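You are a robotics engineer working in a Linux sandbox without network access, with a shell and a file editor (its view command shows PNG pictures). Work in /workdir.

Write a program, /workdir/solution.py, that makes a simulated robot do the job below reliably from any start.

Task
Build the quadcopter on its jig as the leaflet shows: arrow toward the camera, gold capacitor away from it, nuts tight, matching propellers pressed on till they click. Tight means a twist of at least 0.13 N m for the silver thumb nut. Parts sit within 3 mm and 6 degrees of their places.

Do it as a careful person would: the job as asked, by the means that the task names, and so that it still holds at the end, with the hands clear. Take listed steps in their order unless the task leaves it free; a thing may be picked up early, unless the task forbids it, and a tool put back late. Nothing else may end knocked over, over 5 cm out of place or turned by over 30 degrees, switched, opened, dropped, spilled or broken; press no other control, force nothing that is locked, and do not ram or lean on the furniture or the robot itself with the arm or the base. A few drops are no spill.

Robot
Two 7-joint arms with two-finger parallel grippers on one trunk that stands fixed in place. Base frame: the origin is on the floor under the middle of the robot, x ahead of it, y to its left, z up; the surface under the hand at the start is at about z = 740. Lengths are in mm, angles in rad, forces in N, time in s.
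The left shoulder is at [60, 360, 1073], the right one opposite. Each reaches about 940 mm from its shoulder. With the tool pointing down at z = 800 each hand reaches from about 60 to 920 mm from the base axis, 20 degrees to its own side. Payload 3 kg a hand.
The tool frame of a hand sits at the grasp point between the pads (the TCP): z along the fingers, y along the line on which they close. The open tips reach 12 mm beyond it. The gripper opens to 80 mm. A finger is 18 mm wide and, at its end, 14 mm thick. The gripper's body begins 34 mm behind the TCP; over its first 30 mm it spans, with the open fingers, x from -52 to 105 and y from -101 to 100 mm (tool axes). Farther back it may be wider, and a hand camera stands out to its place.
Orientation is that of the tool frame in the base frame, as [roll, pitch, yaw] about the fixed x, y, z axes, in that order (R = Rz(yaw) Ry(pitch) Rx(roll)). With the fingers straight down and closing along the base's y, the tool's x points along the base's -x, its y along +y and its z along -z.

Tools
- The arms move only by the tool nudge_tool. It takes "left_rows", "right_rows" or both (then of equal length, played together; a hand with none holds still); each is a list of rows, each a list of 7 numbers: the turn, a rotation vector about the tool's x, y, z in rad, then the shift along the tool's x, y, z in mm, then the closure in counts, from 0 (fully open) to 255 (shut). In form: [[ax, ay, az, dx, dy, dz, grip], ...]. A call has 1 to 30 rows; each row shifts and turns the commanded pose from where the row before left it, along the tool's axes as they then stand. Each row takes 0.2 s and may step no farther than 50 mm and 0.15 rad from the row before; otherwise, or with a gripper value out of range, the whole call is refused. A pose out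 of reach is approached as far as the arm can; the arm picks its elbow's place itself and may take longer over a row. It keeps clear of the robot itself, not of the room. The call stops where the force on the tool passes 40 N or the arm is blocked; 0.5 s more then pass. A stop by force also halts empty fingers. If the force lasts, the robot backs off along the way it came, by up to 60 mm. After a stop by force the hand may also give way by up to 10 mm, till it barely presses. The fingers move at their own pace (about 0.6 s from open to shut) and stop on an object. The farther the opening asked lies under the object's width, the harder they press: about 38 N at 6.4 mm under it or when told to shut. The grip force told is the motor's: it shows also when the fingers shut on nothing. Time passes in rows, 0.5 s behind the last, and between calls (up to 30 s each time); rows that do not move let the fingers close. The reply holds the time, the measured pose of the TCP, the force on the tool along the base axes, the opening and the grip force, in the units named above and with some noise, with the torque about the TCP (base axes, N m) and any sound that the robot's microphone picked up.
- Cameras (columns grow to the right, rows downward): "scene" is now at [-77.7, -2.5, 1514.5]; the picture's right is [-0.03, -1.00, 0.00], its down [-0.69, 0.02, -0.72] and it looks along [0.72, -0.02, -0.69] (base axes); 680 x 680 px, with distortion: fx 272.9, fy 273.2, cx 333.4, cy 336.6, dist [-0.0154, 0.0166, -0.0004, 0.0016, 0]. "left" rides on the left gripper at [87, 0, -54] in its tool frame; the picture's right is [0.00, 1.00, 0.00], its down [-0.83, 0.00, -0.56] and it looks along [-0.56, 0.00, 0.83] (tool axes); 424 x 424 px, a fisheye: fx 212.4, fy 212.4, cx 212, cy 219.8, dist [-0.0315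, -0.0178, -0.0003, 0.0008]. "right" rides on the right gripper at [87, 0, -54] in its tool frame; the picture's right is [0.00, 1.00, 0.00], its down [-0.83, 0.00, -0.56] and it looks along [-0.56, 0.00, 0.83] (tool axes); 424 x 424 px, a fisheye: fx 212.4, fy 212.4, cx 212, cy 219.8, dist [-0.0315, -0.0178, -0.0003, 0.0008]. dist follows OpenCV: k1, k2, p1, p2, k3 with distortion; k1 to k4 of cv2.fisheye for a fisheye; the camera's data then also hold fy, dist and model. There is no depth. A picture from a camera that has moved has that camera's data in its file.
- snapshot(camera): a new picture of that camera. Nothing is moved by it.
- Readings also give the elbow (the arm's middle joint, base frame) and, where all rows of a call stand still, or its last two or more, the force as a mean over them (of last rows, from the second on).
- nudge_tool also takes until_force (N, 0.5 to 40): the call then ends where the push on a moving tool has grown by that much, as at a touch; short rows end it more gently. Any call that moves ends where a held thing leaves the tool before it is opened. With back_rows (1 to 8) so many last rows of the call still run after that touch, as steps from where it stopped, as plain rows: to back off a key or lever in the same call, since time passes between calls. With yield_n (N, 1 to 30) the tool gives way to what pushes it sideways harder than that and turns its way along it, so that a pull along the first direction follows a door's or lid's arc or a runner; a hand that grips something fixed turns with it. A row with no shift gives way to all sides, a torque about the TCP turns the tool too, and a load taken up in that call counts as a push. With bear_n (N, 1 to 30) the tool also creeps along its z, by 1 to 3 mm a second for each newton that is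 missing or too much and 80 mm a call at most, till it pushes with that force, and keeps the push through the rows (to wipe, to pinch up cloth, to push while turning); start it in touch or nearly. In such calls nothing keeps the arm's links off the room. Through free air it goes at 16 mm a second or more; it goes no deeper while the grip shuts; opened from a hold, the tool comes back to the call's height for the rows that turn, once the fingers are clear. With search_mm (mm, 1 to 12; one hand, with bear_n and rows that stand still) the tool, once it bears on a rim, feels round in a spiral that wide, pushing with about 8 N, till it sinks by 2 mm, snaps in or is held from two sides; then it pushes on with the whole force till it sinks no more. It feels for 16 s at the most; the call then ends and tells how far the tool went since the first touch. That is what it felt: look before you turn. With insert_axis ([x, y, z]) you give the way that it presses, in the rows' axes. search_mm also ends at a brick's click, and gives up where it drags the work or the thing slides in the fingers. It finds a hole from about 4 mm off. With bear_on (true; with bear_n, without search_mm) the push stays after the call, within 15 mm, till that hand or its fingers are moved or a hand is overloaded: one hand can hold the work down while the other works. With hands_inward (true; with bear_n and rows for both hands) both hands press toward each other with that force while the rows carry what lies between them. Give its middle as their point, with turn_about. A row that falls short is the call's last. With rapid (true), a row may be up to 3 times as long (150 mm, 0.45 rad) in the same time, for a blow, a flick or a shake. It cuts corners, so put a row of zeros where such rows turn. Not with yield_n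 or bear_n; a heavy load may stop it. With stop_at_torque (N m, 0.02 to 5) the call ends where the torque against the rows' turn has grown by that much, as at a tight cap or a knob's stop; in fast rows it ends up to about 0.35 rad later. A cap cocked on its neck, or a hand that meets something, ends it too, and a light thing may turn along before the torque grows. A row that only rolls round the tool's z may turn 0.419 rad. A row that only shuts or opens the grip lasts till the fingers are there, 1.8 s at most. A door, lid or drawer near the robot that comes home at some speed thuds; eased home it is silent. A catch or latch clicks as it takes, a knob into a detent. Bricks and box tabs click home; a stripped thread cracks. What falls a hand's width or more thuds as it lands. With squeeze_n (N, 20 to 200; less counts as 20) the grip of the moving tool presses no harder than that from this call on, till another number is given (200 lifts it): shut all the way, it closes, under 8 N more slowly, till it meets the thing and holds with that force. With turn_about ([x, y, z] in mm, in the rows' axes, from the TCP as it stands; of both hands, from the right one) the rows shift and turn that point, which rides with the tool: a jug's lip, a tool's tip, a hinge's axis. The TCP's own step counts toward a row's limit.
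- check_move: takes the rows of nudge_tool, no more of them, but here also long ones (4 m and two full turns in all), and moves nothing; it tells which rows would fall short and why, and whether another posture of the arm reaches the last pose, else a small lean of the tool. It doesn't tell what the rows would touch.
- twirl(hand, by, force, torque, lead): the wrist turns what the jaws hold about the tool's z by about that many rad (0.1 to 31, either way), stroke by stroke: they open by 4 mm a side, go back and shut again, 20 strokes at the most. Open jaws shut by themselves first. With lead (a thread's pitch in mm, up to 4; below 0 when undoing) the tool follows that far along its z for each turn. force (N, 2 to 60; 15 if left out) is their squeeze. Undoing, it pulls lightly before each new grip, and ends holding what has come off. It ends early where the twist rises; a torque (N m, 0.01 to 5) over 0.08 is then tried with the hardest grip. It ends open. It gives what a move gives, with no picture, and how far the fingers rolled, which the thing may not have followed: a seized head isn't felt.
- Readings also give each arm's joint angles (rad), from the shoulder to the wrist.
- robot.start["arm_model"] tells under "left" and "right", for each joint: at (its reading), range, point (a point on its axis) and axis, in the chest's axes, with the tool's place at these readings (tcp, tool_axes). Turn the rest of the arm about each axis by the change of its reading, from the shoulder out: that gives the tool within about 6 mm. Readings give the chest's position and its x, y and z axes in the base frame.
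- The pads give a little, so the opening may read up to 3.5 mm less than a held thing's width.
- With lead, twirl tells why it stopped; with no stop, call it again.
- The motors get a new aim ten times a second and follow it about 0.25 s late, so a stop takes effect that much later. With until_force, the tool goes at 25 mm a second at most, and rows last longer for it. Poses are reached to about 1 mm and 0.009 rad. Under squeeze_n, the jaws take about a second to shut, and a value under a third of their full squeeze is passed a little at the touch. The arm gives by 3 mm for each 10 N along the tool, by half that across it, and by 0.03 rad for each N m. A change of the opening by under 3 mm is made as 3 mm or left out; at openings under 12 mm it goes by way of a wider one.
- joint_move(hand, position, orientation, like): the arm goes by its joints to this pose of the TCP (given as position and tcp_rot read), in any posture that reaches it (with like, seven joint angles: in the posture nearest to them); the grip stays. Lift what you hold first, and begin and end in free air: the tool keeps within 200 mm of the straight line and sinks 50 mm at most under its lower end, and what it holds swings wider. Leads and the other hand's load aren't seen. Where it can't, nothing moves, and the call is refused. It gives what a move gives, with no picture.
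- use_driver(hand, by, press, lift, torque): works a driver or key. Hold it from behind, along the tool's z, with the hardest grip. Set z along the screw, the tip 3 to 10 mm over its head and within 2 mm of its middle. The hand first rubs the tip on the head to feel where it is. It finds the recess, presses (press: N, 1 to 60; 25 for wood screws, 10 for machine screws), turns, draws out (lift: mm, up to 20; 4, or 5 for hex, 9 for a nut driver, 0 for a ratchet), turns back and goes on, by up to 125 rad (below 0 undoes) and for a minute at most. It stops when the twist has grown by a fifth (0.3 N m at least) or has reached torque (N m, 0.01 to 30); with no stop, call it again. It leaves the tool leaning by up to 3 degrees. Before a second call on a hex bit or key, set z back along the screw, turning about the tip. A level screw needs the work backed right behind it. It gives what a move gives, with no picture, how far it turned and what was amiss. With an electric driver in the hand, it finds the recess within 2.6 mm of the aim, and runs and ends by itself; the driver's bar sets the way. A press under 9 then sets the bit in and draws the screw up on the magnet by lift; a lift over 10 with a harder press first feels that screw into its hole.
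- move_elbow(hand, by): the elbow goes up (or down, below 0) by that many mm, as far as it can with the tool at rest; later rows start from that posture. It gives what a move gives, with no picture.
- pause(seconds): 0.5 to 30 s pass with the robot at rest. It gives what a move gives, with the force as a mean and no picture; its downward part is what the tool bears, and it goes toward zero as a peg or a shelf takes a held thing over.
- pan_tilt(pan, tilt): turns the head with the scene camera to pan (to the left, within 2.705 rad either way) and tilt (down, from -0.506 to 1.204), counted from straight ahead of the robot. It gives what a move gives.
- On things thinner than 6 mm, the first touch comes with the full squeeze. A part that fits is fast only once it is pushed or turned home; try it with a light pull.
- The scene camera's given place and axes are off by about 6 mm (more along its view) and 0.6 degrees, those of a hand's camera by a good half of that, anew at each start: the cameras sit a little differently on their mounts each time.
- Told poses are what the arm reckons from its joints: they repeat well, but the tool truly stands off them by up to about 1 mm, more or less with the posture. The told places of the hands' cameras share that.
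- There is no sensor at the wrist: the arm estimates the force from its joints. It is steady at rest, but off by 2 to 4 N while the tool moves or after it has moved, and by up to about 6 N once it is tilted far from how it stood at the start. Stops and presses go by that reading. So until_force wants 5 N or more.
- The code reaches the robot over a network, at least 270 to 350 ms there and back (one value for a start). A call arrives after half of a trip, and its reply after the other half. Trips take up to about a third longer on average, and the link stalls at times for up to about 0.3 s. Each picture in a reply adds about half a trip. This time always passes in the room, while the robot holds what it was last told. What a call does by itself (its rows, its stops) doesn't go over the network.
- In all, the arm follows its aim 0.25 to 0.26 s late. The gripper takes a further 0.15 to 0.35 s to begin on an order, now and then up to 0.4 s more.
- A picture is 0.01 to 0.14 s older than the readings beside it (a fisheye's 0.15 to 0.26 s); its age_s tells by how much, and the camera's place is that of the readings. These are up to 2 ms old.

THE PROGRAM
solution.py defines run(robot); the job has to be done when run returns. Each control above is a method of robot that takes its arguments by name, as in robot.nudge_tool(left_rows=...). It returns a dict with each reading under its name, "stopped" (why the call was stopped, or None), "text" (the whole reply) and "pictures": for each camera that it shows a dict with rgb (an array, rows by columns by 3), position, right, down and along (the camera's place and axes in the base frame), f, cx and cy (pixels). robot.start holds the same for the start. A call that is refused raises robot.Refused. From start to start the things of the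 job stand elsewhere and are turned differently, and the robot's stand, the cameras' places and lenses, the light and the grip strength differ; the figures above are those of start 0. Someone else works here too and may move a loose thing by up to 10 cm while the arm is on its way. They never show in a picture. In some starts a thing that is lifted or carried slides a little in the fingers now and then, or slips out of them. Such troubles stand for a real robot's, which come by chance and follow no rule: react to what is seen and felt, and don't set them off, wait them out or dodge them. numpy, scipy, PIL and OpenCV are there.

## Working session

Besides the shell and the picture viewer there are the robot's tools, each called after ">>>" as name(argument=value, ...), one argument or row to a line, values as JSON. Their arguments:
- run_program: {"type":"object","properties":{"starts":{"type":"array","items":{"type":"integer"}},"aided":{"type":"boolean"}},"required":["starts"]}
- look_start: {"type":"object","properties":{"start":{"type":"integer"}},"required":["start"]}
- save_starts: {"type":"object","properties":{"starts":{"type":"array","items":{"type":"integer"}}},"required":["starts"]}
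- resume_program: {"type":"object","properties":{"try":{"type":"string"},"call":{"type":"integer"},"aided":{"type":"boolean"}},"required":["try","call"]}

Start 0 reads:
clock: 0.0
left_position: [511.3, 184.6, 1046.7]
left_tcp_rot: [3.141, 0.0, 3.14]
left_force: [0.0, 0.0, 0.0]
left_moment: [0.0, 0.0, 0.0]
left_finger_gap: 79.9
left_gripper_force: 0.1
left_joint angles: [0.274, -0.162, 0.094, 2.32, 0.019, 0.983, 0.354]
left_elbow: [87.1, 344.1, 1398.1]
right_position: [586.4, -177.8, 1006.8]
right_tcp_rot: [3.141, 0.0, 3.141]
right_force: [0.0, 0.0, 0.0]
right_moment: [0.0, 0.0, 0.0]
right_finger_gap: 79.9
right_gripper_force: 0.1
right_joint angles: [0.236, 0.098, 0.101, 2.119, -0.012, 0.925, 0.342]
right_elbow: [167.9, -326.1, 1379.0]
chest position: [0.2, -0.0, 1073.0]
chest axes: [[1.0, -0.0004, 0.0], [0.0004, 1.0, 0.0], [0.0, 0.0, 1.0]]
head pan, tilt: [-0.028, 0.766]
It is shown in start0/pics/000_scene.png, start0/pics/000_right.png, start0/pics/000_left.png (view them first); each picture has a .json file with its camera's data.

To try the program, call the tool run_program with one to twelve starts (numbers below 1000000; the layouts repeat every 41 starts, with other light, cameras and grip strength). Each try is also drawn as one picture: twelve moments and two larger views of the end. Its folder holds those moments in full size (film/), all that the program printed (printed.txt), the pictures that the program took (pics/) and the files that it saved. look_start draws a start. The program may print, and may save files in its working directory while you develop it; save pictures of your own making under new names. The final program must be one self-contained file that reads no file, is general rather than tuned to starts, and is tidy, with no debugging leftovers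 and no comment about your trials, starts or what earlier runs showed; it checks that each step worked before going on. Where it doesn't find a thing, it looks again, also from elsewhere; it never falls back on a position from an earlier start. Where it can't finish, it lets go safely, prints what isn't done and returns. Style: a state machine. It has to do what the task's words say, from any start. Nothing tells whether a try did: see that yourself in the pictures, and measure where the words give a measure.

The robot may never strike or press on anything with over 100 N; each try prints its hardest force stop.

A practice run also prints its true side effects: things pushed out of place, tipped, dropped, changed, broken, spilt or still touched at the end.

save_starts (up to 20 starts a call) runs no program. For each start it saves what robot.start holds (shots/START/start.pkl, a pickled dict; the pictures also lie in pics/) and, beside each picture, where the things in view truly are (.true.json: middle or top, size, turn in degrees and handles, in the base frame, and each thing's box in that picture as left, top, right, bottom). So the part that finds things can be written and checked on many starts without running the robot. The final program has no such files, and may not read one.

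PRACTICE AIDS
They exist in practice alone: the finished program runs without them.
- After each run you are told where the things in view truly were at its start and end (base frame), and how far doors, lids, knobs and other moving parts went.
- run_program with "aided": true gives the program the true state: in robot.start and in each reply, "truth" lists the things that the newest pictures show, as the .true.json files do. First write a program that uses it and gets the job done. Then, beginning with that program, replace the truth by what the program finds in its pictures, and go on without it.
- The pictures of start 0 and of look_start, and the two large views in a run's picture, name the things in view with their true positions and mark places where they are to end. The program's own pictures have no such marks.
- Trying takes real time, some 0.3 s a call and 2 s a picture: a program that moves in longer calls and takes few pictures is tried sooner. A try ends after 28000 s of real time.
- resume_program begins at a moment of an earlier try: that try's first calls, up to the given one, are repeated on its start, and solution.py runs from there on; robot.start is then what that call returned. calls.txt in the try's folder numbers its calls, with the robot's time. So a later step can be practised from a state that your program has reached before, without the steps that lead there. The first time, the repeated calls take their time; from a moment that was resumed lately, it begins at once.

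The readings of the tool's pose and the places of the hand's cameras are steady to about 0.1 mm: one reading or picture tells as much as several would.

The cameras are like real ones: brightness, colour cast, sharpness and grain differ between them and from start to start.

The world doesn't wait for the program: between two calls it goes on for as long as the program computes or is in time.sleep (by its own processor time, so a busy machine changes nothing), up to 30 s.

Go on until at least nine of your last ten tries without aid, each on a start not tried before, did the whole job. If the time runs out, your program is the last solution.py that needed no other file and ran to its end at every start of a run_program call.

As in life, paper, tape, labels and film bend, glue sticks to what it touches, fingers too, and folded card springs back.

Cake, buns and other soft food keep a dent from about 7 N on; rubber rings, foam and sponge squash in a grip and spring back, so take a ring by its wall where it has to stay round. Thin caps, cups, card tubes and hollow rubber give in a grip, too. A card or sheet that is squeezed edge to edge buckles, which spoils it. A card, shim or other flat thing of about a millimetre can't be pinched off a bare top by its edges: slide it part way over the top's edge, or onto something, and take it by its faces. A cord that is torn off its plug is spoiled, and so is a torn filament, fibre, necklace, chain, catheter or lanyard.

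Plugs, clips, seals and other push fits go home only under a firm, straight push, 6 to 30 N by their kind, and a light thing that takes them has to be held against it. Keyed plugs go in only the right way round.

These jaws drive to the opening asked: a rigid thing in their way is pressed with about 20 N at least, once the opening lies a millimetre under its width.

```bash
cd /workdir; ls -laR . | head -50; cat start0/pics/*.json; nproc; free -g; python3 -V
```

```text
.:
total 16
drwxr-xr-x  4 agent agent 4096 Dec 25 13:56 .
drwxr-xr-x 22 root  root  4096 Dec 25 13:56 ..
drwxr-xr-x  2 agent agent 4096 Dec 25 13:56 pics
drwxr-xr-x  3 agent agent 4096 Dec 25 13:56 start0

./pics:
total 8
drwxr-xr-x 2 agent agent 4096 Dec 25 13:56 .
drwxr-xr-x 4 agent agent 4096 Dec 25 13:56 ..

./start0:
total 12
drwxr-xr-x 3 agent agent 4096 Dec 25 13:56 .
drwxr-xr-x 4 agent agent 4096 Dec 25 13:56 ..
drwxr-xr-x 2 agent agent 4096 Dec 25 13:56 pics

./start0/pics:
total 1244
drwxr-xr-x 2 agent agent   4096 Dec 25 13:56 .
drwxr-xr-x 3 agent agent   4096 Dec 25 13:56 ..
-rw-r--r-- 1 agent agent    272 Jan  1  1970 000_left.json
-rw-r--r-- 1 agent agent 276941 Jan  1  1970 000_left.png
-rw-r--r-- 1 agent agent    273 Jan  1  1970 000_right.json
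-rw-r--r-- 1 agent agent 278023 Jan  1  1970 000_right.png
-rw-r--r-- 1 agent agent    270 Jan  1  1970 000_scene.json
-rw-r--r-- 1 agent agent 696215 Jan  1  1970 000_scene.png
{"position": [424.5, 184.8, 1099.9], "right": [0.0013, 1.0, -0.0003], "down": [0.8275, -0.0008, 0.5614], "along": [0.5614, -0.001, -0.8275], "f": 212.4, "cx": 212.0, "cy": 219.8, "fy": 212.4, "dist": [-0.0315, -0.0178, -0.0003, 0.0008], "model": "fisheye", "age_s": 0.191}{"position": [499.2, -178.4, 1060.4], "right": [-0.0008, 1.0, -0.0004], "down": [0.8275, 0.0009, 0.5615], "along": [0.5615, 0.0002, -0.8275], "f": 212.4, "cx": 212.0, "cy": 219.8, "fy": 212.4, "dist": [-0.0315, -0.0178, -0.0003, 0.0008], "model": "fisheye", "age_s": 0.188}{"position": [-77.7, -2.5, 1514.5], "right": [-0.0288, -0.9996, 0.0], "down": [-0.6937, 0.02, -0.72], "along": [0.7197, -0.0208, -0.694], "f": 272.9, "cx": 333.4, "cy": 336.6, "fy": 273.2, "dist": [-0.0154, 0.0166, -0.0004, 0.0016, 0], "model": "radial", "age_s": 0.048}2
               total        used        free      shared  buff/cache   available
Mem:               3           0           3           0           0           3
Swap:              0           0           0
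Python 3.13.15
```

View /workdir/start0/pics/000_scene.png

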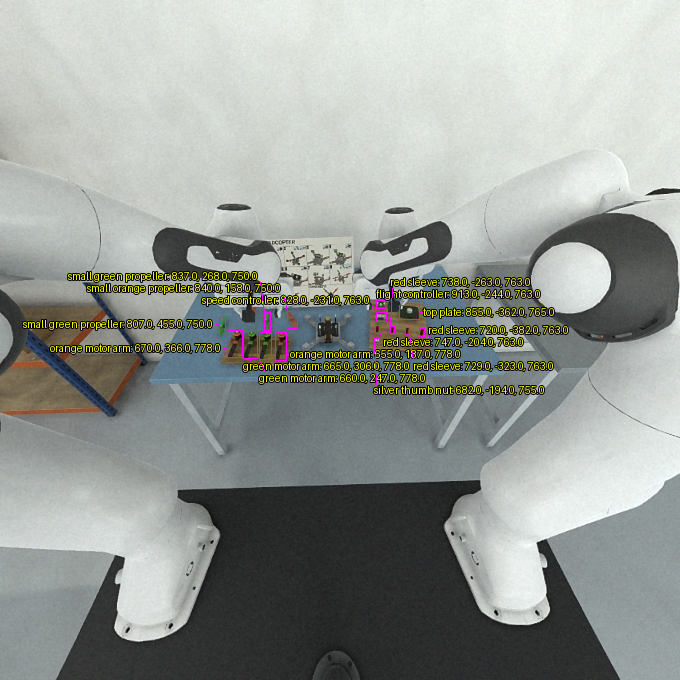

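View /workdir/start0/pics/000_right.png

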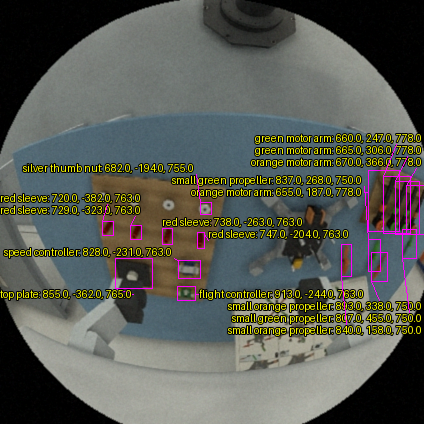

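View /workdir/start0/pics/000_left.png

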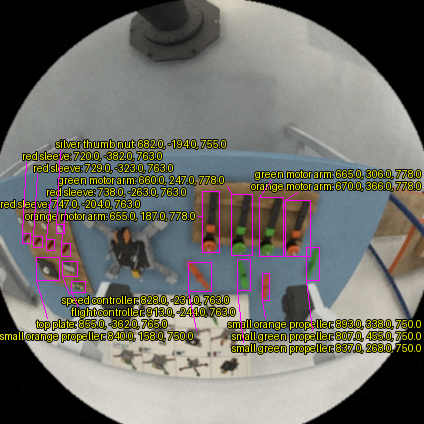

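>>> save_starts(
  starts=[0,1,2,3,4,5,6,7,8,9,10,11,12,13,14,15,16,17,18,19],
)

```text
shots/0: start.pkl, pics/000_scene.true.json, pics/000_right.true.json, pics/000_left.true.json
shots/1: start.pkl, pics/000_scene.true.json, pics/000_right.true.json, pics/000_left.true.json
shots/2: start.pkl, pics/000_scene.true.json, pics/000_right.true.json, pics/000_left.true.json
shots/3: start.pkl, pics/000_scene.true.json, pics/000_right.true.json, pics/000_left.true.json
shots/4: start.pkl, pics/000_scene.true.json, pics/000_right.true.json, pics/000_left.true.json
shots/5: start.pkl, pics/000_scene.true.json, pics/000_right.true.json, pics/000_left.true.json
shots/6: start.pkl, pics/000_scene.true.json, pics/000_right.true.json, pics/000_left.true.json
shots/7: start.pkl, pics/000_scene.true.json, pics/000_right.true.json, pics/000_left.true.json
shots/8: start.pkl, pics/000_scene.true.json, pics/000_right.true.json, pics/000_left.true.json
shots/9: start.pkl, pics/000_scene.true.json, pics/000_right.true.json, pics/000_left.true.json
shots/10: start.pkl, pics/000_scene.true.json, pics/000_right.true.json, pics/000_left.true.json
shots/11: start.pkl, pics/000_scene.true.json, pics/000_right.true.json, pics/000_left.true.json
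shots/12: start.pkl, pics/000_scene.true.json, pics/000_right.true.json, pics/000_left.true.json
shots/13: start.pkl, pics/000_scene.true.json, pics/000_right.true.json, pics/000_left.true.json
shots/14: start.pkl, pics/000_scene.true.json, pics/000_right.true.json, pics/000_left.true.json
shots/15: start.pkl, pics/000_scene.true.json, pics/000_right.true.json, pics/000_left.true.json
shots/16: start.pkl, pics/000_scene.true.json, pics/000_right.true.json, pics/000_left.true.json
shots/17: start.pkl, pics/000_scene.true.json, pics/000_right.true.json, pics/000_left.true.json
shots/18: start.pkl, pics/000_scene.true.json, pics/000_right.true.json, pics/000_left.true.json
shots/19: start.pkl, pics/000_scene.true.json, pics/000_right.true.json, pics/000_left.true.json
```

>>> look_start(
  start=1,
)

```text
clock: 0.0
left_position: [587.5, 298.6, 1011.8]
left_tcp_rot: [-3.141, 0.0, -3.142]
left_force: [0.0, 0.0, 0.0]
left_moment: [0.0, 0.0, 0.0]
left_finger_gap: 80.0
left_gripper_force: 0.0
left_joint angles: [0.094, 0.017, 0.021, 2.21, 0.0, 0.915, 0.117]
left_elbow: [148.2, 350.0, 1387.1]
right_position: [492.2, -232.8, 1084.8]
right_tcp_rot: [3.142, 0.0, -3.142]
right_force: [0.0, 0.0, 0.0]
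right_moment: [0.0, 0.0, 0.0]
right_finger_gap: 80.0
right_gripper_force: 0.1
right_joint angles: [0.117, -0.305, 0.157, 2.361, 0.052, 1.084, 0.243]
right_elbow: [41.0, -348.8, 1399.0]
chest position: [-0.2, -0.1, 1073.1]
chest axes: [[1.0, 0.0, 0.0], [0.0, 1.0, 0.0], [0.0, 0.0, 1.0]]
head pan, tilt: [0.0, 0.935]
pictures: runs/002_start1/pics/000_scene.png, runs/002_start1/pics/000_right.png, runs/002_start1/pics/000_left.png
```

```bash
cd /workdir; ls -R shots/0 runs; cat shots/0/pics/000_scene.true.json; echo; cat shots/0/pics/000_left.true.json; echo; python3 -c "
import pickle
d=pickle.load(open('shots/0/start.pkl','rb'))
for k,v in d.items():
    if k=='pictures':
        for c,p in v.items(): print(c,{a:(b if a!='rgb' else b.shape) for a,b in p.items()})
    else: print(k,v)
"; pip list 2>/dev/null
```

```text
runs:
002_start1

runs/002_start1:
pics

runs/002_start1/pics:
000_left.json
000_left.png
000_right.json
000_right.png
000_scene.json
000_scene.png

shots/0:
pics
start.pkl

shots/0/pics:
000_left.json
000_left.png
000_left.true.json
000_right.json
000_right.png
000_right.true.json
000_scene.json
000_scene.png
000_scene.true.json
{"time_s": 0.0, "things": [{"name": "orange motor arm", "centre": [670.0, 366.0, 778.0], "size": [126.0, 28.0, 33.0], "yaw": -5.0, "tilt": 0, "foot_top_z": [762.0, 795.0], "box": [227, 330, 242, 357]}, {"name": "green motor arm", "centre": [665.0, 306.0, 778.0], "size": [126.0, 28.0, 33.0], "yaw": -5.0, "tilt": 0, "foot_top_z": [762.0, 795.0], "box": [243, 331, 257, 358]}, {"name": "orange motor arm", "centre": [655.0, 187.0, 778.0], "size": [126.0, 28.0, 33.0], "yaw": -5.0, "tilt": 0, "foot_top_z": [762.0, 795.0], "box": [275, 332, 286, 360]}, {"name": "green motor arm", "centre": [660.0, 247.0, 778.0], "size": [126.0, 28.0, 33.0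], "yaw": -5.0, "tilt": 0, "foot_top_z": [762.0, 795.0], "box": [259, 332, 271, 359]}, {"name": "speed controller", "centre": [828.0, -231.0, 763.0], "size": [42.0, 50.0, 10.0], "yaw": -98.0, "tilt": 0, "foot_top_z": [758.0, 767.0], "box": [376, 312, 386, 321]}, {"name": "flight controller", "centre": [913.0, -244.0, 763.0], "size": [39.0, 39.0, 10.0], "yaw": -98.0, "tilt": 0, "foot_top_z": [758.0, 767.0], "box": [376, 300, 385, 308]}, {"name": "top plate", "centre": [855.0, -362.0, 765.0], "size": [82.0, 82.0, 15.0], "yaw": -98.0, "tilt": 0, "foot_top_z": [758.0, 773.0], "box": [399, 305, 419, 319]}, {"name": "red sleeve", "centre": [747.0, -204.0, 763.0], "size": [12.0, 12.0, 30.0], "yaw": -98.0, "tilt": 0, "foot_top_z": [748.0, 778.0], "box": [375, 325, 379, 333]}, {"name": "red sleeve", "centre": [738.0, -263.0, 763.0], "size": [12.0, 12.0, 30.0], "yaw": -98.0, "tilt": 0, "foot_top_z": [748.0, 778.0], "box": [390, 326, 394, 333]}, {"name": "red sleeve", "centre": [729.0, -323.0, 763.0], "size": [12.0, 12.0, 30.0], "yaw": -98.0, "tilt": 0, "foot_top_z": [748.0, 778.0], "box": [405, 327, 409, 334]}, {"name": "red sleeve", "centre": [720.0, -382.0, 763.0], "size": [12.0, 12.0, 30.0], "yaw": -98.0, "tilt": 0, "foot_top_z": [748.0, 778.0], "box": [419, 328, 424, 336]}, {"name": "small orange propeller", "centre": [893.0, 338.0, 750.0], "size": [126.0, 17.0, 20.0], "yaw": 6.0, "tilt": 0, "foot_top_z": [740.0, 760.0]}, {"name": "small green propeller", "centre": [807.0, 455.0, 750.0], "size": [126.0, 17.0, 20.0], "yaw": 6.0, "tilt": 0, "foot_top_z": [740.0, 760.0], "box": [219, 317, 225, 337]}, {"name": "small orange propeller", "centre": [840.0, 158.0, 750.0], "size": [126.0, 17.0, 20.0], "yaw": 24.0, "tilt": 0, "foot_top_z": [740.0, 760.0], "box": [287, 311, 297, 328]}, {"name":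 "small green propeller", "centre": [837.0, 268.0, 750.0], "size": [126.0, 17.0, 20.0], "yaw": 16.0, "tilt": 0, "foot_top_z": [740.0, 760.0], "box": [264, 312, 270, 330]}, {"name": "silver thumb nut", "centre": [682.0, -194.0, 755.0], "size": [19.0, 19.0, 15.0], "yaw": 172.0, "tilt": 0, "foot_top_z": [748.0, 763.0], "box": [374, 338, 379, 343]}]}
{"time_s": 0.0, "things": [{"name": "orange motor arm", "centre": [670.0, 366.0, 778.0], "size": [126.0, 28.0, 33.0], "yaw": -5.0, "tilt": 0, "foot_top_z": [762.0, 795.0], "box": [285, 200, 310, 256]}, {"name": "green motor arm", "centre": [665.0, 306.0, 778.0], "size": [126.0, 28.0, 33.0], "yaw": -5.0, "tilt": 0, "foot_top_z": [762.0, 795.0], "box": [259, 197, 283, 256]}, {"name": "orange motor arm", "centre": [655.0, 187.0, 778.0], "size": [126.0, 28.0, 33.0], "yaw": -5.0, "tilt": 0, "foot_top_z": [762.0, 795.0], "box": [202, 191, 219, 252]}, {"name": "green motor arm", "centre": [660.0, 247.0, 778.0], "size": [126.0, 28.0, 33.0], "yaw": -5.0, "tilt": 0, "foot_top_z": [762.0, 795.0], "box": [231, 194, 252, 255]}, {"name": "speed controller", "centre": [828.0, -231.0, 763.0], "size": [42.0, 50.0, 10.0], "yaw": -98.0, "tilt": 0, "foot_top_z": [758.0, 767.0], "box": [62, 261, 77, 276]}, {"name": "flight controller", "centre": [913.0, -244.0, 763.0], "size": [39.0, 39.0, 10.0], "yaw": -98.0, "tilt": 0, "foot_top_z": [758.0, 767.0], "box": [71, 281, 85, 292]}, {"name": "top plate", "centre": [855.0, -362.0, 765.0], "size": [82.0, 82.0, 15.0], "yaw": -98.0, "tilt": 0, "foot_top_z": [758.0, 773.0], "box": [36, 257, 59, 280]}, {"name": "red sleeve", "centre": [747.0, -204.0, 763.0], "size": [12.0, 12.0, 30.0], "yaw": -98.0, "tilt": 0, "foot_top_z": [748.0, 778.0], "box": [61, 243, 70, 256]}, {"name": "red sleeve", "centre": [738.0, -263.0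, 763.0], "size": [12.0, 12.0, 30.0], "yaw": -98.0, "tilt": 0, "foot_top_z": [748.0, 778.0], "box": [46, 239, 54, 250]}, {"name": "red sleeve", "centre": [729.0, -323.0, 763.0], "size": [12.0, 12.0, 30.0], "yaw": -98.0, "tilt": 0, "foot_top_z": [748.0, 778.0], "box": [33, 236, 42, 247]}, {"name": "red sleeve", "centre": [720.0, -382.0, 763.0], "size": [12.0, 12.0, 30.0], "yaw": -98.0, "tilt": 0, "foot_top_z": [748.0, 778.0], "box": [22, 233, 30, 243]}, {"name": "small orange propeller", "centre": [893.0, 338.0, 750.0], "size": [126.0, 17.0, 20.0], "yaw": 6.0, "tilt": 0, "foot_top_z": [740.0, 760.0], "box": [262, 273, 269, 300]}, {"name": "small green propeller", "centre": [807.0, 455.0, 750.0], "size": [126.0, 17.0, 20.0], "yaw": 6.0, "tilt": 0, "foot_top_z": [740.0, 760.0], "box": [306, 247, 319, 280]}, {"name": "small orange propeller", "centre": [840.0, 158.0, 750.0], "size": [126.0, 17.0, 20.0], "yaw": 24.0, "tilt": 0, "foot_top_z": [740.0, 760.0], "box": [188, 262, 211, 291]}, {"name": "small green propeller", "centre": [837.0, 268.0, 750.0], "size": [126.0, 17.0, 20.0], "yaw": 16.0, "tilt": 0, "foot_top_z": [740.0, 760.0], "box": [237, 259, 250, 290]}, {"name": "silver thumb nut", "centre": [682.0, -194.0, 755.0], "size": [19.0, 19.0, 15.0], "yaw": 172.0, "tilt": 0, "foot_top_z": [748.0, 763.0], "box": [56, 224, 64, 233]}]}
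stopped None
text clock: 0.0
left_position: [511.3, 184.6, 1046.7]
left_tcp_rot: [3.141, 0.0, 3.14]
left_force: [0.0, 0.0, 0.0]
left_moment: [0.0, 0.0, 0.0]
left_finger_gap: 79.9
left_gripper_force: 0.1
left_joint angles: [0.274, -0.162, 0.094, 2.32, 0.019, 0.983, 0.354]
left_elbow: [87.1, 344.1, 1398.1]
right_position: [586.4, -177.8, 1006.8]
right_tcp_rot: [3.141, 0.0, 3.141]
right_force: [0.0, 0.0, 0.0]
right_moment: [0.0, 0.0, 0.0]
right_finger_gap: 79.9
right_gripper_force: 0.1
right_joint angles: [0.236, 0.098, 0.101, 2.119, -0.012, 0.925, 0.342]
right_elbow: [167.9, -326.1, 1379.0]
chest position: [0.2, -0.0, 1073.0]
chest axes: [[1.0, -0.0004, 0.0], [0.0004, 1.0, 0.0], [0.0, 0.0, 1.0]]
head pan, tilt: [-0.028, 0.766]
clock 0.0
left_position [511.3, 184.6, 1046.7]
left_tcp_rot [3.141, 0.0, 3.14]
left_force [0.0, 0.0, 0.0]
left_moment [0.0, 0.0, 0.0]
left_finger_gap 79.9
left_gripper_force 0.1
left_joint angles [0.274, -0.162, 0.094, 2.32, 0.019, 0.983, 0.354]
left_elbow [87.1, 344.1, 1398.1]
right_position [586.4, -177.8, 1006.8]
right_tcp_rot [3.141, 0.0, 3.141]
right_force [0.0, 0.0, 0.0]
right_moment [0.0, 0.0, 0.0]
right_finger_gap 79.9
right_gripper_force 0.1
right_joint angles [0.236, 0.098, 0.101, 2.119, -0.012, 0.925, 0.342]
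right_elbow [167.9, -326.1, 1379.0]
chest position [0.2, -0.0, 1073.0]
chest axes [[1.0, -0.0004, 0.0], [0.0004, 1.0, 0.0], [0.0, 0.0, 1.0]]
head pan, tilt [-0.028, 0.766]
scene {'position': array([ -77.7,   -2.5, 1514.5]), 'right': array([-0.0288, -0.9996,  0.    ]), 'down': array([-0.6937,  0.02  , -0.72  ]), 'along': array([ 0.7197, -0.0208, -0.694 ]), 'f': 272.9, 'cx': 333.4, 'cy': 336.6, 'fy': 273.2, 'dist': array([-0.0154,  0.0166, -0.0004,  0.0016,  0.    ]), 'model': 'radial', 'age_s': 0.048, 'rgb': (680, 680, 3)}
right {'position': array([ 499.2, -178.4, 1060.4]), 'right': array([-8.e-04,  1.e+00, -4.e-04]), 'down': array([0.8275, 0.0009, 0.5615]), 'along': array([ 5.615e-01,  2.000e-04, -8.275e-01]), 'f': 212.4, 'cx': 212.0, 'cy': 219.8, 'fy': 212.4, 'dist': array([-0.0315, -0.0178, -0.0003,  0.0008]), 'model': 'fisheye', 'age_s': 0.188, 'rgb': (424, 424, 3)}
left {'position': array([ 424.5,  184.8, 1099.9]), 'right': array([ 1.3e-03,  1.0e+00, -3.0e-04]), 'down': array([ 8.275e-01, -8.000e-04,  5.614e-01]), 'along': array([ 0.5614, -0.001 , -0.8275]), 'f': 212.4, 'cx': 212.0, 'cy': 219.8, 'fy': 212.4, 'dist': array([-0.0315, -0.0178, -0.0003,  0.0008]), 'model': 'fisheye', 'age_s': 0.191, 'rgb': (424, 424, 3)}
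arm_model {'left': {'at': [0.27419, -0.16162, 0.09355, 2.31954, 0.01902, 0.98314, 0.35465], 'range': [[-2.86234, 2.86234], [-1.72788, 1.72788], [-2.86234, 2.86234], [0.10472, 3.03687], [-2.86234, 2.86234], [-0.57596, 3.12414], [-3.64774, 2.07694]], 'point': [[60.0, 360.0, 0.0], [60.0, 360.0, 0.0], [11.0, 373.8, 311.9], [87.0, 344.4, 325.1], [428.8, 215.5, 180.8], [428.8, 215.5, 180.8], [511.2, 184.7, 73.8]], 'axis': [[0.0, 0.0, -1.0], [0.2708, 0.9626, 0.0], [0.1549, -0.0436, -0.987], [0.3584, 0.9334, 0.015], [-0.7799, 0.2905, 0.5544], [0.3486, 0.9373, -0.0007], [0.0004, 0.0006, 1.0]], 'slides': [False, False, False, False, False, False, False], 'tcp': [511.2, 184.7, -26.2], 'tool_axes': [[-1.0, 0.0015, 0.0004], [0.0015, 1.0, -0.0006], [-0.0004, -0.0006, -1.0]]}, 'right': {'at': [0.23492, 0.09861, 0.10036, 2.11935, -0.01274, 0.92485, 0.34191], 'range': [[-2.86234, 2.86234], [-1.72788, 1.72788], [-2.86234, 2.86234], [0.10472, 3.03687], [-2.86234, 2.86234], [-0.57596, 3.12414], [-3.64774, 2.07694]], 'point': [[60.0, -360.0, 0.0], [60.0, -360.0, 0.0], [90.2, -352.8, 314.5], [167.8, -325.7, 306.4], [503.6, -207.1, 140.9], [503.6, -207.1, 140.9], [586.4, -177.6, 33.8]], 'axis': [[0.0, 0.0, 1.0], [-0.2328, 0.9725, 0.0], [0.0957, 0.0229, 0.9951], [-0.3287, 0.9444, 0.0099], [0.7518, 0.2679, -0.6025], [-0.336, 0.9419, -0.0003], [-0.0006, -0.0006, -1.0]], 'slides': [False, False, False, False, False, False, False], 'tcp': [586.4, -177.6, -66.2], 'tool_axes': [[-1.0, -0.0007, 0.0006], [-0.0007, 1.0, -0.0006], [-0.0006, -0.0006, -1.0]]}}
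```

View /workdir/runs/002_start1/pics/000_scene.png

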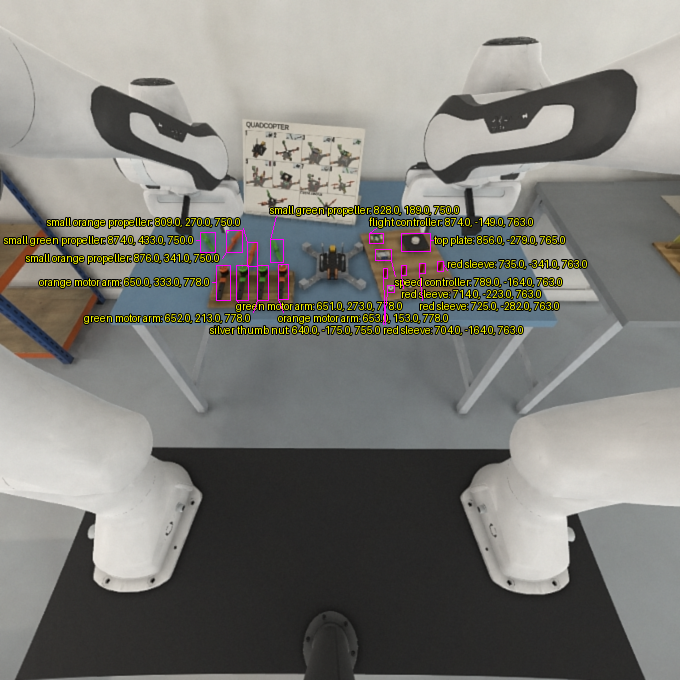

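>>> save_starts(
  starts=[20,21,22,23,24,25,26,27,28,29,30,31,32,33,34,35,36,37,38,39],
)

```text
shots/20: start.pkl, pics/000_scene.true.json, pics/000_right.true.json, pics/000_left.true.json
shots/21: start.pkl, pics/000_scene.true.json, pics/000_right.true.json, pics/000_left.true.json
shots/22: start.pkl, pics/000_scene.true.json, pics/000_right.true.json, pics/000_left.true.json
shots/23: start.pkl, pics/000_scene.true.json, pics/000_right.true.json, pics/000_left.true.json
shots/24: start.pkl, pics/000_scene.true.json, pics/000_right.true.json, pics/000_left.true.json
shots/25: start.pkl, pics/000_scene.true.json, pics/000_right.true.json, pics/000_left.true.json
shots/26: start.pkl, pics/000_scene.true.json, pics/000_right.true.json, pics/000_left.true.json
shots/27: start.pkl, pics/000_scene.true.json, pics/000_right.true.json, pics/000_left.true.json
shots/28: start.pkl, pics/000_scene.true.json, pics/000_right.true.json, pics/000_left.true.json
shots/29: start.pkl, pics/000_scene.true.json, pics/000_right.true.json, pics/000_left.true.json
shots/30: start.pkl, pics/000_scene.true.json, pics/000_right.true.json, pics/000_left.true.json
shots/31: start.pkl, pics/000_scene.true.json, pics/000_right.true.json, pics/000_left.true.json
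shots/32: start.pkl, pics/000_scene.true.json, pics/000_right.true.json, pics/000_left.true.json
shots/33: start.pkl, pics/000_scene.true.json, pics/000_right.true.json, pics/000_left.true.json
shots/34: start.pkl, pics/000_scene.true.json, pics/000_right.true.json, pics/000_left.true.json
shots/35: start.pkl, pics/000_scene.true.json, pics/000_right.true.json, pics/000_left.true.json
shots/36: start.pkl, pics/000_scene.true.json, pics/000_right.true.json, pics/000_left.true.json
shots/37: start.pkl, pics/000_scene.true.json, pics/000_right.true.json, pics/000_left.true.json
shots/38: start.pkl, pics/000_scene.true.json, pics/000_right.true.json, pics/000_left.true.json
shots/39: start.pkl, pics/000_scene.true.json, pics/000_right.true.json, pics/000_left.true.json
```

```bash
cd /workdir; python3 -c "
import json,glob,pickle
for s in range(0,20):
    T={}
    for c in ['scene','left','right']:
        for t in json.load(open(f'shots/{s}/pics/000_{c}.true.json'))['things']:
            T[(t['name'],tuple(t['centre']))]=t
    d=pickle.load(open(f'shots/{s}/start.pkl','rb'))
    print('START',s,d['left_position'],d['right_position'],d['chest position'],d['head pan, tilt'])
    print('   '+'; '.join(f\"{t['name']} {[int(v) for v in t['centre']]} {int(t['yaw'])}\" for t in T.values()))
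" | cut -c1-1000 | head -24
python3 -c "
from PIL import Image
W=Image.new('RGB',(424*4,424*3))
for i in range(6):
    for j,c in enumerate(['right','left']):
        W.paste(Image.open(f'/workdir/shots/{i+1}/pics/000_{c}.png'),((i%2*2+j)*424,(i//2)*424))
W.save('/tmp/m.png')
"
```

```text
START 0 [511.3, 184.6, 1046.7] [586.4, -177.8, 1006.8] [0.2, -0.0, 1073.0] [-0.028, 0.766]
   orange motor arm [670, 366, 778] -5; green motor arm [665, 306, 778] -5; orange motor arm [655, 187, 778] -5; green motor arm [660, 247, 778] -5; speed controller [828, -231, 763] -98; flight controller [913, -244, 763] -98; top plate [855, -362, 765] -98; red sleeve [747, -204, 763] -98; red sleeve [738, -263, 763] -98; red sleeve [729, -323, 763] -98; red sleeve [720, -382, 763] -98; small orange propeller [893, 338, 750] 6; small green propeller [807, 455, 750] 6; small orange propeller [840, 158, 750] 24; small green propeller [837, 268, 750] 16; silver thumb nut [682, -194, 755] 172
START 1 [587.5, 298.6, 1011.8] [492.2, -232.8, 1084.8] [-0.2, -0.1, 1073.1] [0.0, 0.935]
   orange motor arm [650, 333, 778] 1; green motor arm [651, 273, 778] 1; orange motor arm [653, 153, 778] 1; green motor arm [652, 213, 778] 1; speed controller [789, -164, 763] -80; flight controller [874, -149, 763] -80; top plate [856, -279, 765] -80; red sleeve [704, -164, 763] -80; red sleeve [714, -223, 763] -80; red sleeve [725, -282, 763] -80; red sleeve [735, -341, 763] -80; small orange propeller [876, 341, 750] -14; small green propeller [874, 433, 750] 34; small orange propeller [809, 270, 750] -4; small green propeller [828, 189, 750] 22; silver thumb nut [640, -175, 755] -170
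START 2 [580.0, 253.7, 1027.2] [511.2, -216.1, 1103.1] [0.1, 0.1, 1073.0] [0.037, 0.759]
   orange motor arm [626, 394, 778] 0; green motor arm [626, 334, 778] 0; orange motor arm [626, 214, 778] 0; green motor arm [626, 274, 778] 0; speed controller [760, -253, 763] -93; flight controller [846, -257, 763] -93; top plate [799, -380, 765] -93; red sleeve [677, -233, 763] -93; red sleeve [674, -293, 763] -93; red sleeve [670, -353, 763] -93; red sleeve [667, -413, 763] -93; small orange propeller [921, 327, 750] -7; small green propeller [847, 434, 750] -19; small orange propeller [771, 154, 750] -24; small green propeller [861, 250, 750] 30; silver thumb nut [612, -230, 755] 177
START 3 [566.0, 299.7, 1102.0] [658.1, -222.0, 1100.7] [-0.0, 0.2, 1072.9] [0.003, 0.623]
   orange motor arm [676, 357, 778] -9; green motor arm [666, 298, 778] -9; orange motor arm [648, 179, 778] -9; green motor arm [657, 239, 778] -9; speed controller [745, -180, 763] -77; flight controller [829, -160, 763] -77; top plate [818, -291, 765] -77; red sleeve [660, -184, 763] -77; red sleeve [673, -243, 763] -77; red sleeve [687, -301, 763] -77; red sleeve [701, -360, 763] -77; small orange propeller [845, 330, 750] -7; small green propeller [941, 386, 750] 1; small orange propeller [868, 169, 750] -8; small green propeller [859, 257, 750] -14; silver thumb nut [597, -199, 755] -167
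START 4 [532.6, 245.1, 1032.4] [603.2, -283.8, 1088.1] [-0.1, -0.0, 1073.0] [-0.063, 0.724]
   orange motor arm [650, 363, 778] -5; green motor arm [645, 303, 778] -5; orange motor arm [635, 183, 778] -5; green motor arm [640, 243, 778] -5; speed controller [820, -218, 763] -103; flight controller [904, -238, 763] -103; top plate [836, -351, 765] -103; red sleeve [742, -185, 763] -103; red sleeve [728, -243, 763] -103; red sleeve [714, -302, 763] -103; red sleeve [701, -360, 763] -103; small orange propeller [893, 352, 750] -14; small green propeller [774, 441, 750] 10; small orange propeller [838, 275, 750] -16; small green propeller [855, 221, 750] -3; silver thumb nut [678, -170, 755] 167
START 5 [574.1, 251.3, 1062.3] [635.0, -262.5, 1010.0] [0.0, -0.0, 1073.0] [0.044, 0.942]
   orange motor arm [638, 448, 778] -2; green motor arm [635, 388, 778] -2; orange motor arm [630, 269, 778] -2; green motor arm [633, 329, 778] -2; speed controller [815, -273, 763] -93; flight controller [901, -278, 763] -93; top plate [855, -401, 765] -93; red sleeve [732, -254, 763] -93; red sleeve [729, -314, 763] -93; red sleeve [726, -374, 763] -93; red sleeve [723, -434, 763] -93; small orange propeller [895, 349, 750] 1; small green propeller [807, 434, 750] 29; small orange propeller [910, 161, 750] 16; small green propeller [756, 152, 750] -29; silver thumb nut [667, -251, 755] 177
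START 6 [518.2, 255.0, 1032.8] [613.6, -267.3, 1011.8] [-0.1, 0.1, 1072.9] [-0.031, 0.977]
   orange motor arm [633, 380, 778] 13; green motor arm [646, 322, 778] 13; orange motor arm [673, 205, 778] 13; green motor arm [660, 263, 778] 13; speed controller [794, -266, 763] -94; flight controller [879, -271, 763] -94; top plate [831, -394, 765] -94; red sleeve [711, -246, 763] -94; red sleeve [707, -305, 763] -94; red sleeve [703, -365, 763] -94; red sleeve [699, -425, 763] -94; small orange propeller [862, 346, 750] 8; small green propeller [759, 456, 750] 0; small orange propeller [859, 276, 750] -2; small green propeller [825, 148, 750] 35; silver thumb nut [646, -241, 755] 176
START 7 [555.8, 275.1, 1031.7] [609.2, -269.8, 1072.2] [-0.1, 0.1, 1073.0] [-0.091, 0.667]
   orange motor arm [628, 425, 778] 7; green motor arm [635, 365, 778] 7; orange motor arm [649, 246, 778] 7; green motor arm [642, 306, 778] 7; speed controller [791, -299, 763] -108; flight controller [873, -325, 763] -108; top plate [796, -432, 765] -108; red sleeve [716, -258, 763] -108; red sleeve [697, -315, 763] -108; red sleeve [679, -372, 763] -108; red sleeve [660, -429, 763] -108; small orange propeller [822, 332, 750] -3; small green propeller [820, 459, 750] 16; small orange propeller [841, 292, 750] -3; small green propeller [801, 231, 750] 3; silver thumb nut [654, -238, 755] 162
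START 8 [612.1, 278.4, 1079.4] [510.0, -188.5, 1047.9] [0.0, -0.1, 1073.0] [0.01, 0.942]
   orange motor arm [662, 367, 778] -10; green motor arm [651, 308, 778] -10; orange motor arm [631, 190, 778] -10; green motor arm [641, 249, 778] -10; speed controller [757, -272, 763] -96; flight controller [842, -280, 763] -96; top plate [790, -401, 765] -96; red sleeve [675, -249, 763] -96; red sleeve [669, -308, 763] -96; red sleeve [663, -368, 763] -96; red sleeve [657, -428, 763] -96; small orange propeller [863, 323, 750] 2; small green propeller [844, 361, 750] 0; small orange propeller [873, 264, 750] 0; small green propeller [829, 195, 750] 7; silver thumb nut [610, -242, 755] 174
START 9 [476.5, 205.3, 1040.2] [608.0, -287.7, 1104.9] [-0.0, -0.1, 1073.0] [0.009, 0.656]
   orange motor arm [650, 433, 778] -5; green motor arm [645, 373, 778] -5; orange motor arm [635, 254, 778] -5; green motor arm [640, 313, 778] -5; speed controller [754, -215, 763] -75; flight controller [837, -193, 763] -75; top plate [830, -324, 765] -75; red sleeve [669, -222, 763] -75; red sleeve [684, -280, 763] -75; red sleeve [700, -338, 763] -75; red sleeve [715, -396, 763] -75; small orange propeller [804, 346, 750] 21; small green propeller [833, 428, 750] -17; small orange propeller [855, 164, 750] -12; small green propeller [880, 225, 750] 12; silver thumb nut [606, -238, 755] -165
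START 10 [476.3, 231.4, 1067.4] [651.8, -249.7, 1038.2] [-0.0, -0.1, 1072.8] [0.077, 0.724]
   orange motor arm [638, 354, 778] 11; green motor arm [650, 295, 778] 11; orange motor arm [674, 177, 778] 11; green motor arm [662, 236, 778] 11; speed controller [786, -276, 763] -78; flight controller [870, -258, 763] -78; top plate [857, -388, 765] -78; red sleeve [700, -280, 763] -78; red sleeve [713, -338, 763] -78; red sleeve [726, -397, 763] -78; red sleeve [739, -456, 763] -78; small orange propeller [836, 339, 750] -1; small green propeller [862, 443, 750] -26; small orange propeller [835, 286, 750] 4; small green propeller [757, 94, 750] 0; silver thumb nut [637, -294, 755] -168
START 11 [550.8, 314.1, 1037.9] [606.6, -295.3, 1107.1] [0.1, -0.1, 1072.8] [0.073, 0.656]
   orange motor arm [678, 360, 778] -13; green motor arm [665, 302, 778] -13; orange motor arm [639, 185, 778] -13; green motor arm [652, 243, 778] -13; speed controller [804, -217, 763] -106; flight controller [887, -240, 763] -106; top plate [814, -349, 765] -106; red sleeve [727, -179, 763] -106; red sleeve [711, -237, 763] -106; red sleeve [695, -295, 763] -106; red sleeve [678, -352, 763] -106; small orange propeller [832, 323, 750] -2; small green propeller [751, 458, 750] 14; small orange propeller [849, 284, 750] -4; small green propeller [871, 219, 750] 25; silver thumb nut [665, -162, 755] 164
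```

View /tmp/m.png

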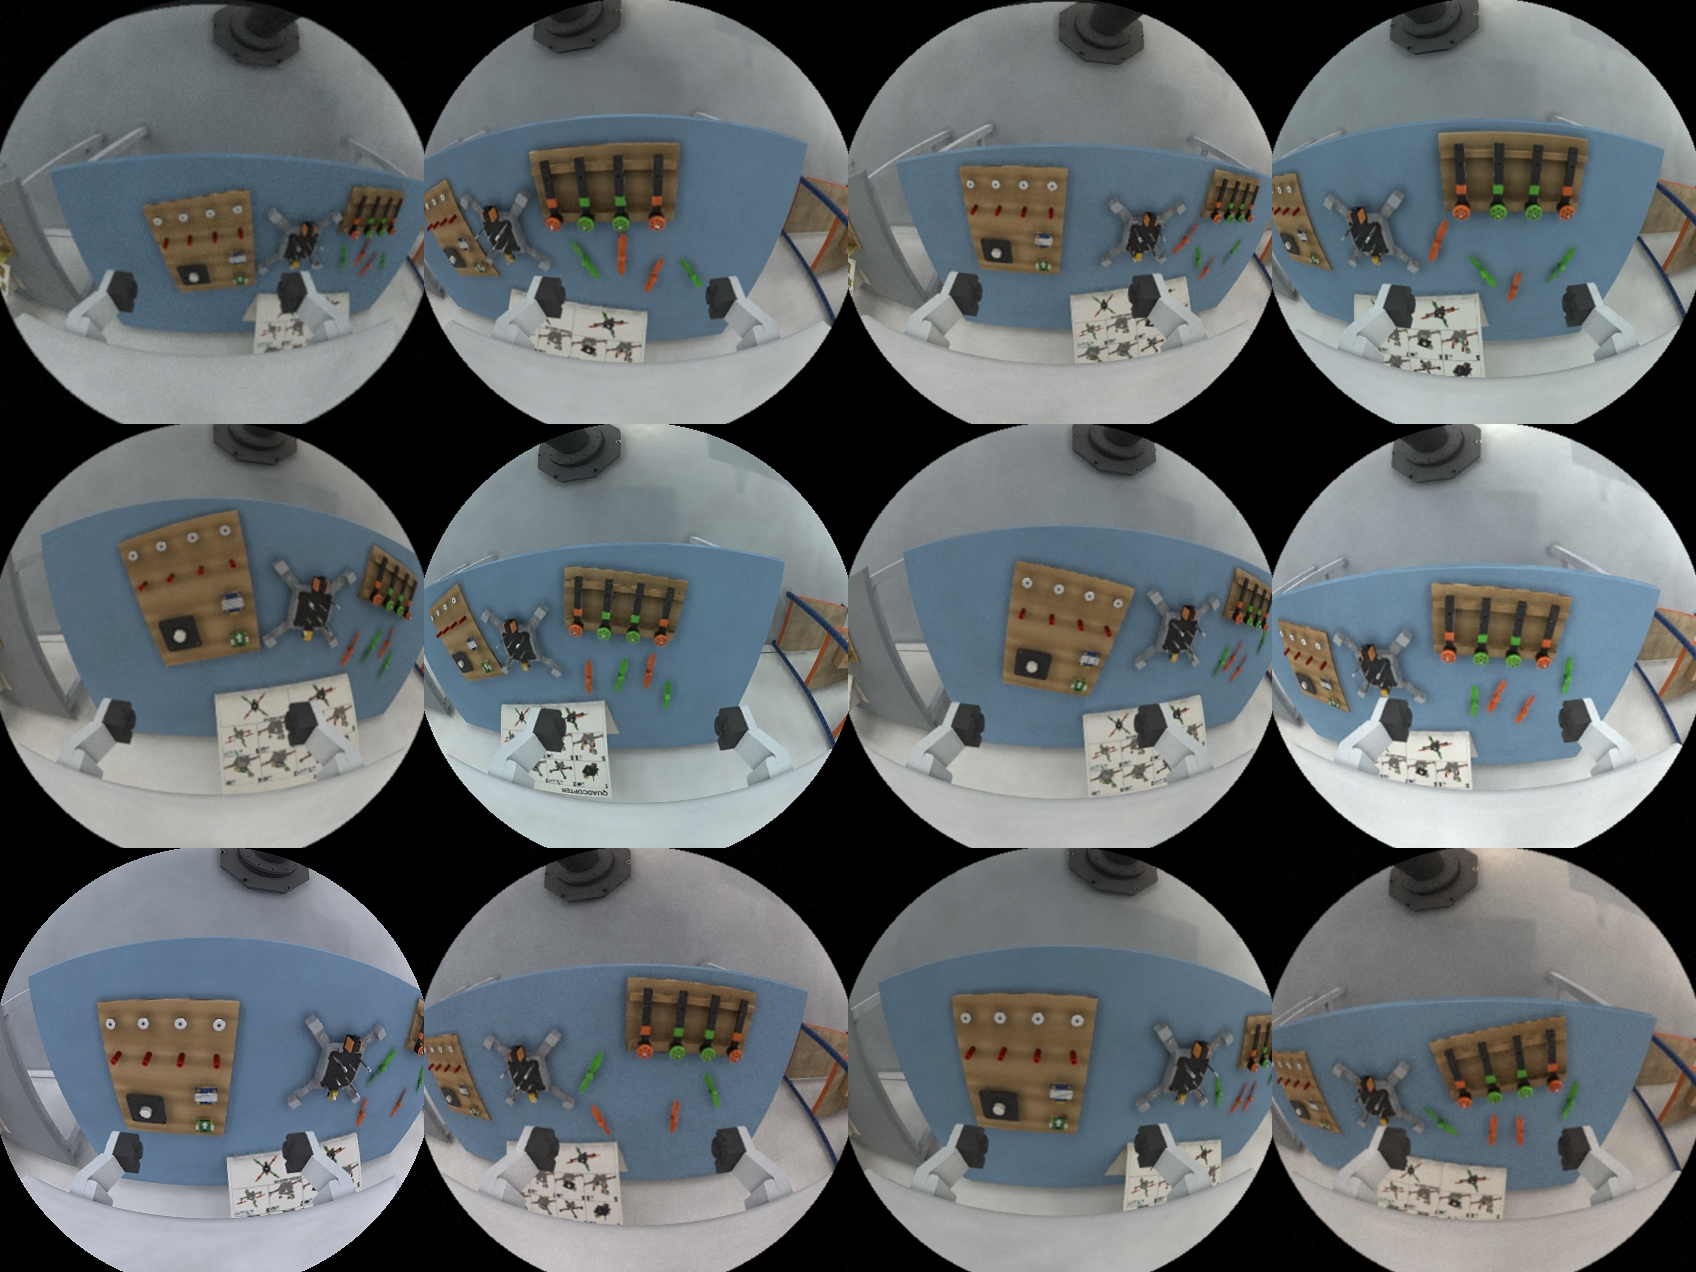

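```bash
mkdir -p /workdir/dev; cd /workdir; cat > dev/base.py <<'EOF'
import numpy as np, cv2, pickle, time, json
from scipy.spatial.transform import Rotation as Rot

def rpy(v): return Rot.from_euler('xyz', v).as_matrix()
def down(yaw, pitch=0.0):
    # yaw = heading of the camera's view (0: looks ahead)
    return Rot.from_euler('z', yaw).as_matrix() @ Rot.from_euler('y', -pitch).as_matrix() @ np.diag([-1.,1.,-1.])
class Arm:
    def __init__(s, robot, side, state):
        s.r=robot; s.side=side; s.st=state; s.grip=0
    @property
    def p(s): return np.array(s.st[s.side+'_position'],float)
    @property
    def R(s): return rpy(s.st[s.side+'_tcp_rot'])
    def rows(s,p,R,step=45,astep=0.14,grip=None,p0=None,R0=None):
        p0=s.p if p0 is None else p0; R0=s.R if R0 is None else R0
        g=s.grip if grip is None else grip
        rv=Rot.from_matrix(R0.T@R).as_rotvec()
        n=max(1,int(np.ceil(max(np.linalg.norm(p-p0)/step,np.linalg.norm(rv)/astep))))
        out=[]; Rc=R0
        for i in range(n):
            d=Rc.T@((p-p0)/n)
            out.append([*(rv/n),*d,g]); Rc=Rc@Rot.from_rotvec(rv/n).as_matrix()
        return [[float(v) for v in r] for r in out]
    def send(s,rows,**k):
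        res=s.r.nudge_tool(**{s.side+'_rows':rows},**k); s.st.update(res); s.grip=rows[-1][6]; return res
    def go(s,p,R=None,**k):
        R=s.R if R is None else R
        rows=s.rows(np.array(p,float),R)
        for i in range(0,len(rows),30): res=s.send(rows[i:i+30],**k)
        return res
    def look(s,campos,R):
        return s.go(np.array(campos,float)-R@np.array([87,0,-54.]),R)
EOF
cat > dev/e1.py <<'EOF'
def run(robot):
    st=dict(robot.start); L=Arm(robot,'left',st); R=Arm(robot,'right',st)
    print(robot.start.get('truth'))
    print([a for a in dir(robot) if not a.startswith('__')])
    r=L.go([560,300,1000],down(0)); print(r['text']); print(r.keys(), list(r.get('pictures',{}).keys()))
    r=R.look([760,0,1000],down(0,0.7)); print(r['text'])
    r=robot.snapshot(camera='right'); print(r['text'], r.keys())
    r=R.look([830,0,950],down(0,0.7)); print(r['text'])
    r=robot.snapshot(camera='right')
    r=R.go([600,-200,1000],down(0)); print(r['text'])
    r=robot.snapshot(camera='right')
    r=robot.snapshot(camera='scene')
EOF
cat dev/base.py dev/e1.py > solution.py
python3 - <<'EOF'
from PIL import Image
a=Image.open('/workdir/shots/1/pics/000_scene.png').crop((180,100,480,330)).resize((1500,1150),Image.BICUBIC); a.save('/tmp/m.png')
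EOF
```

```text
(no output)
```

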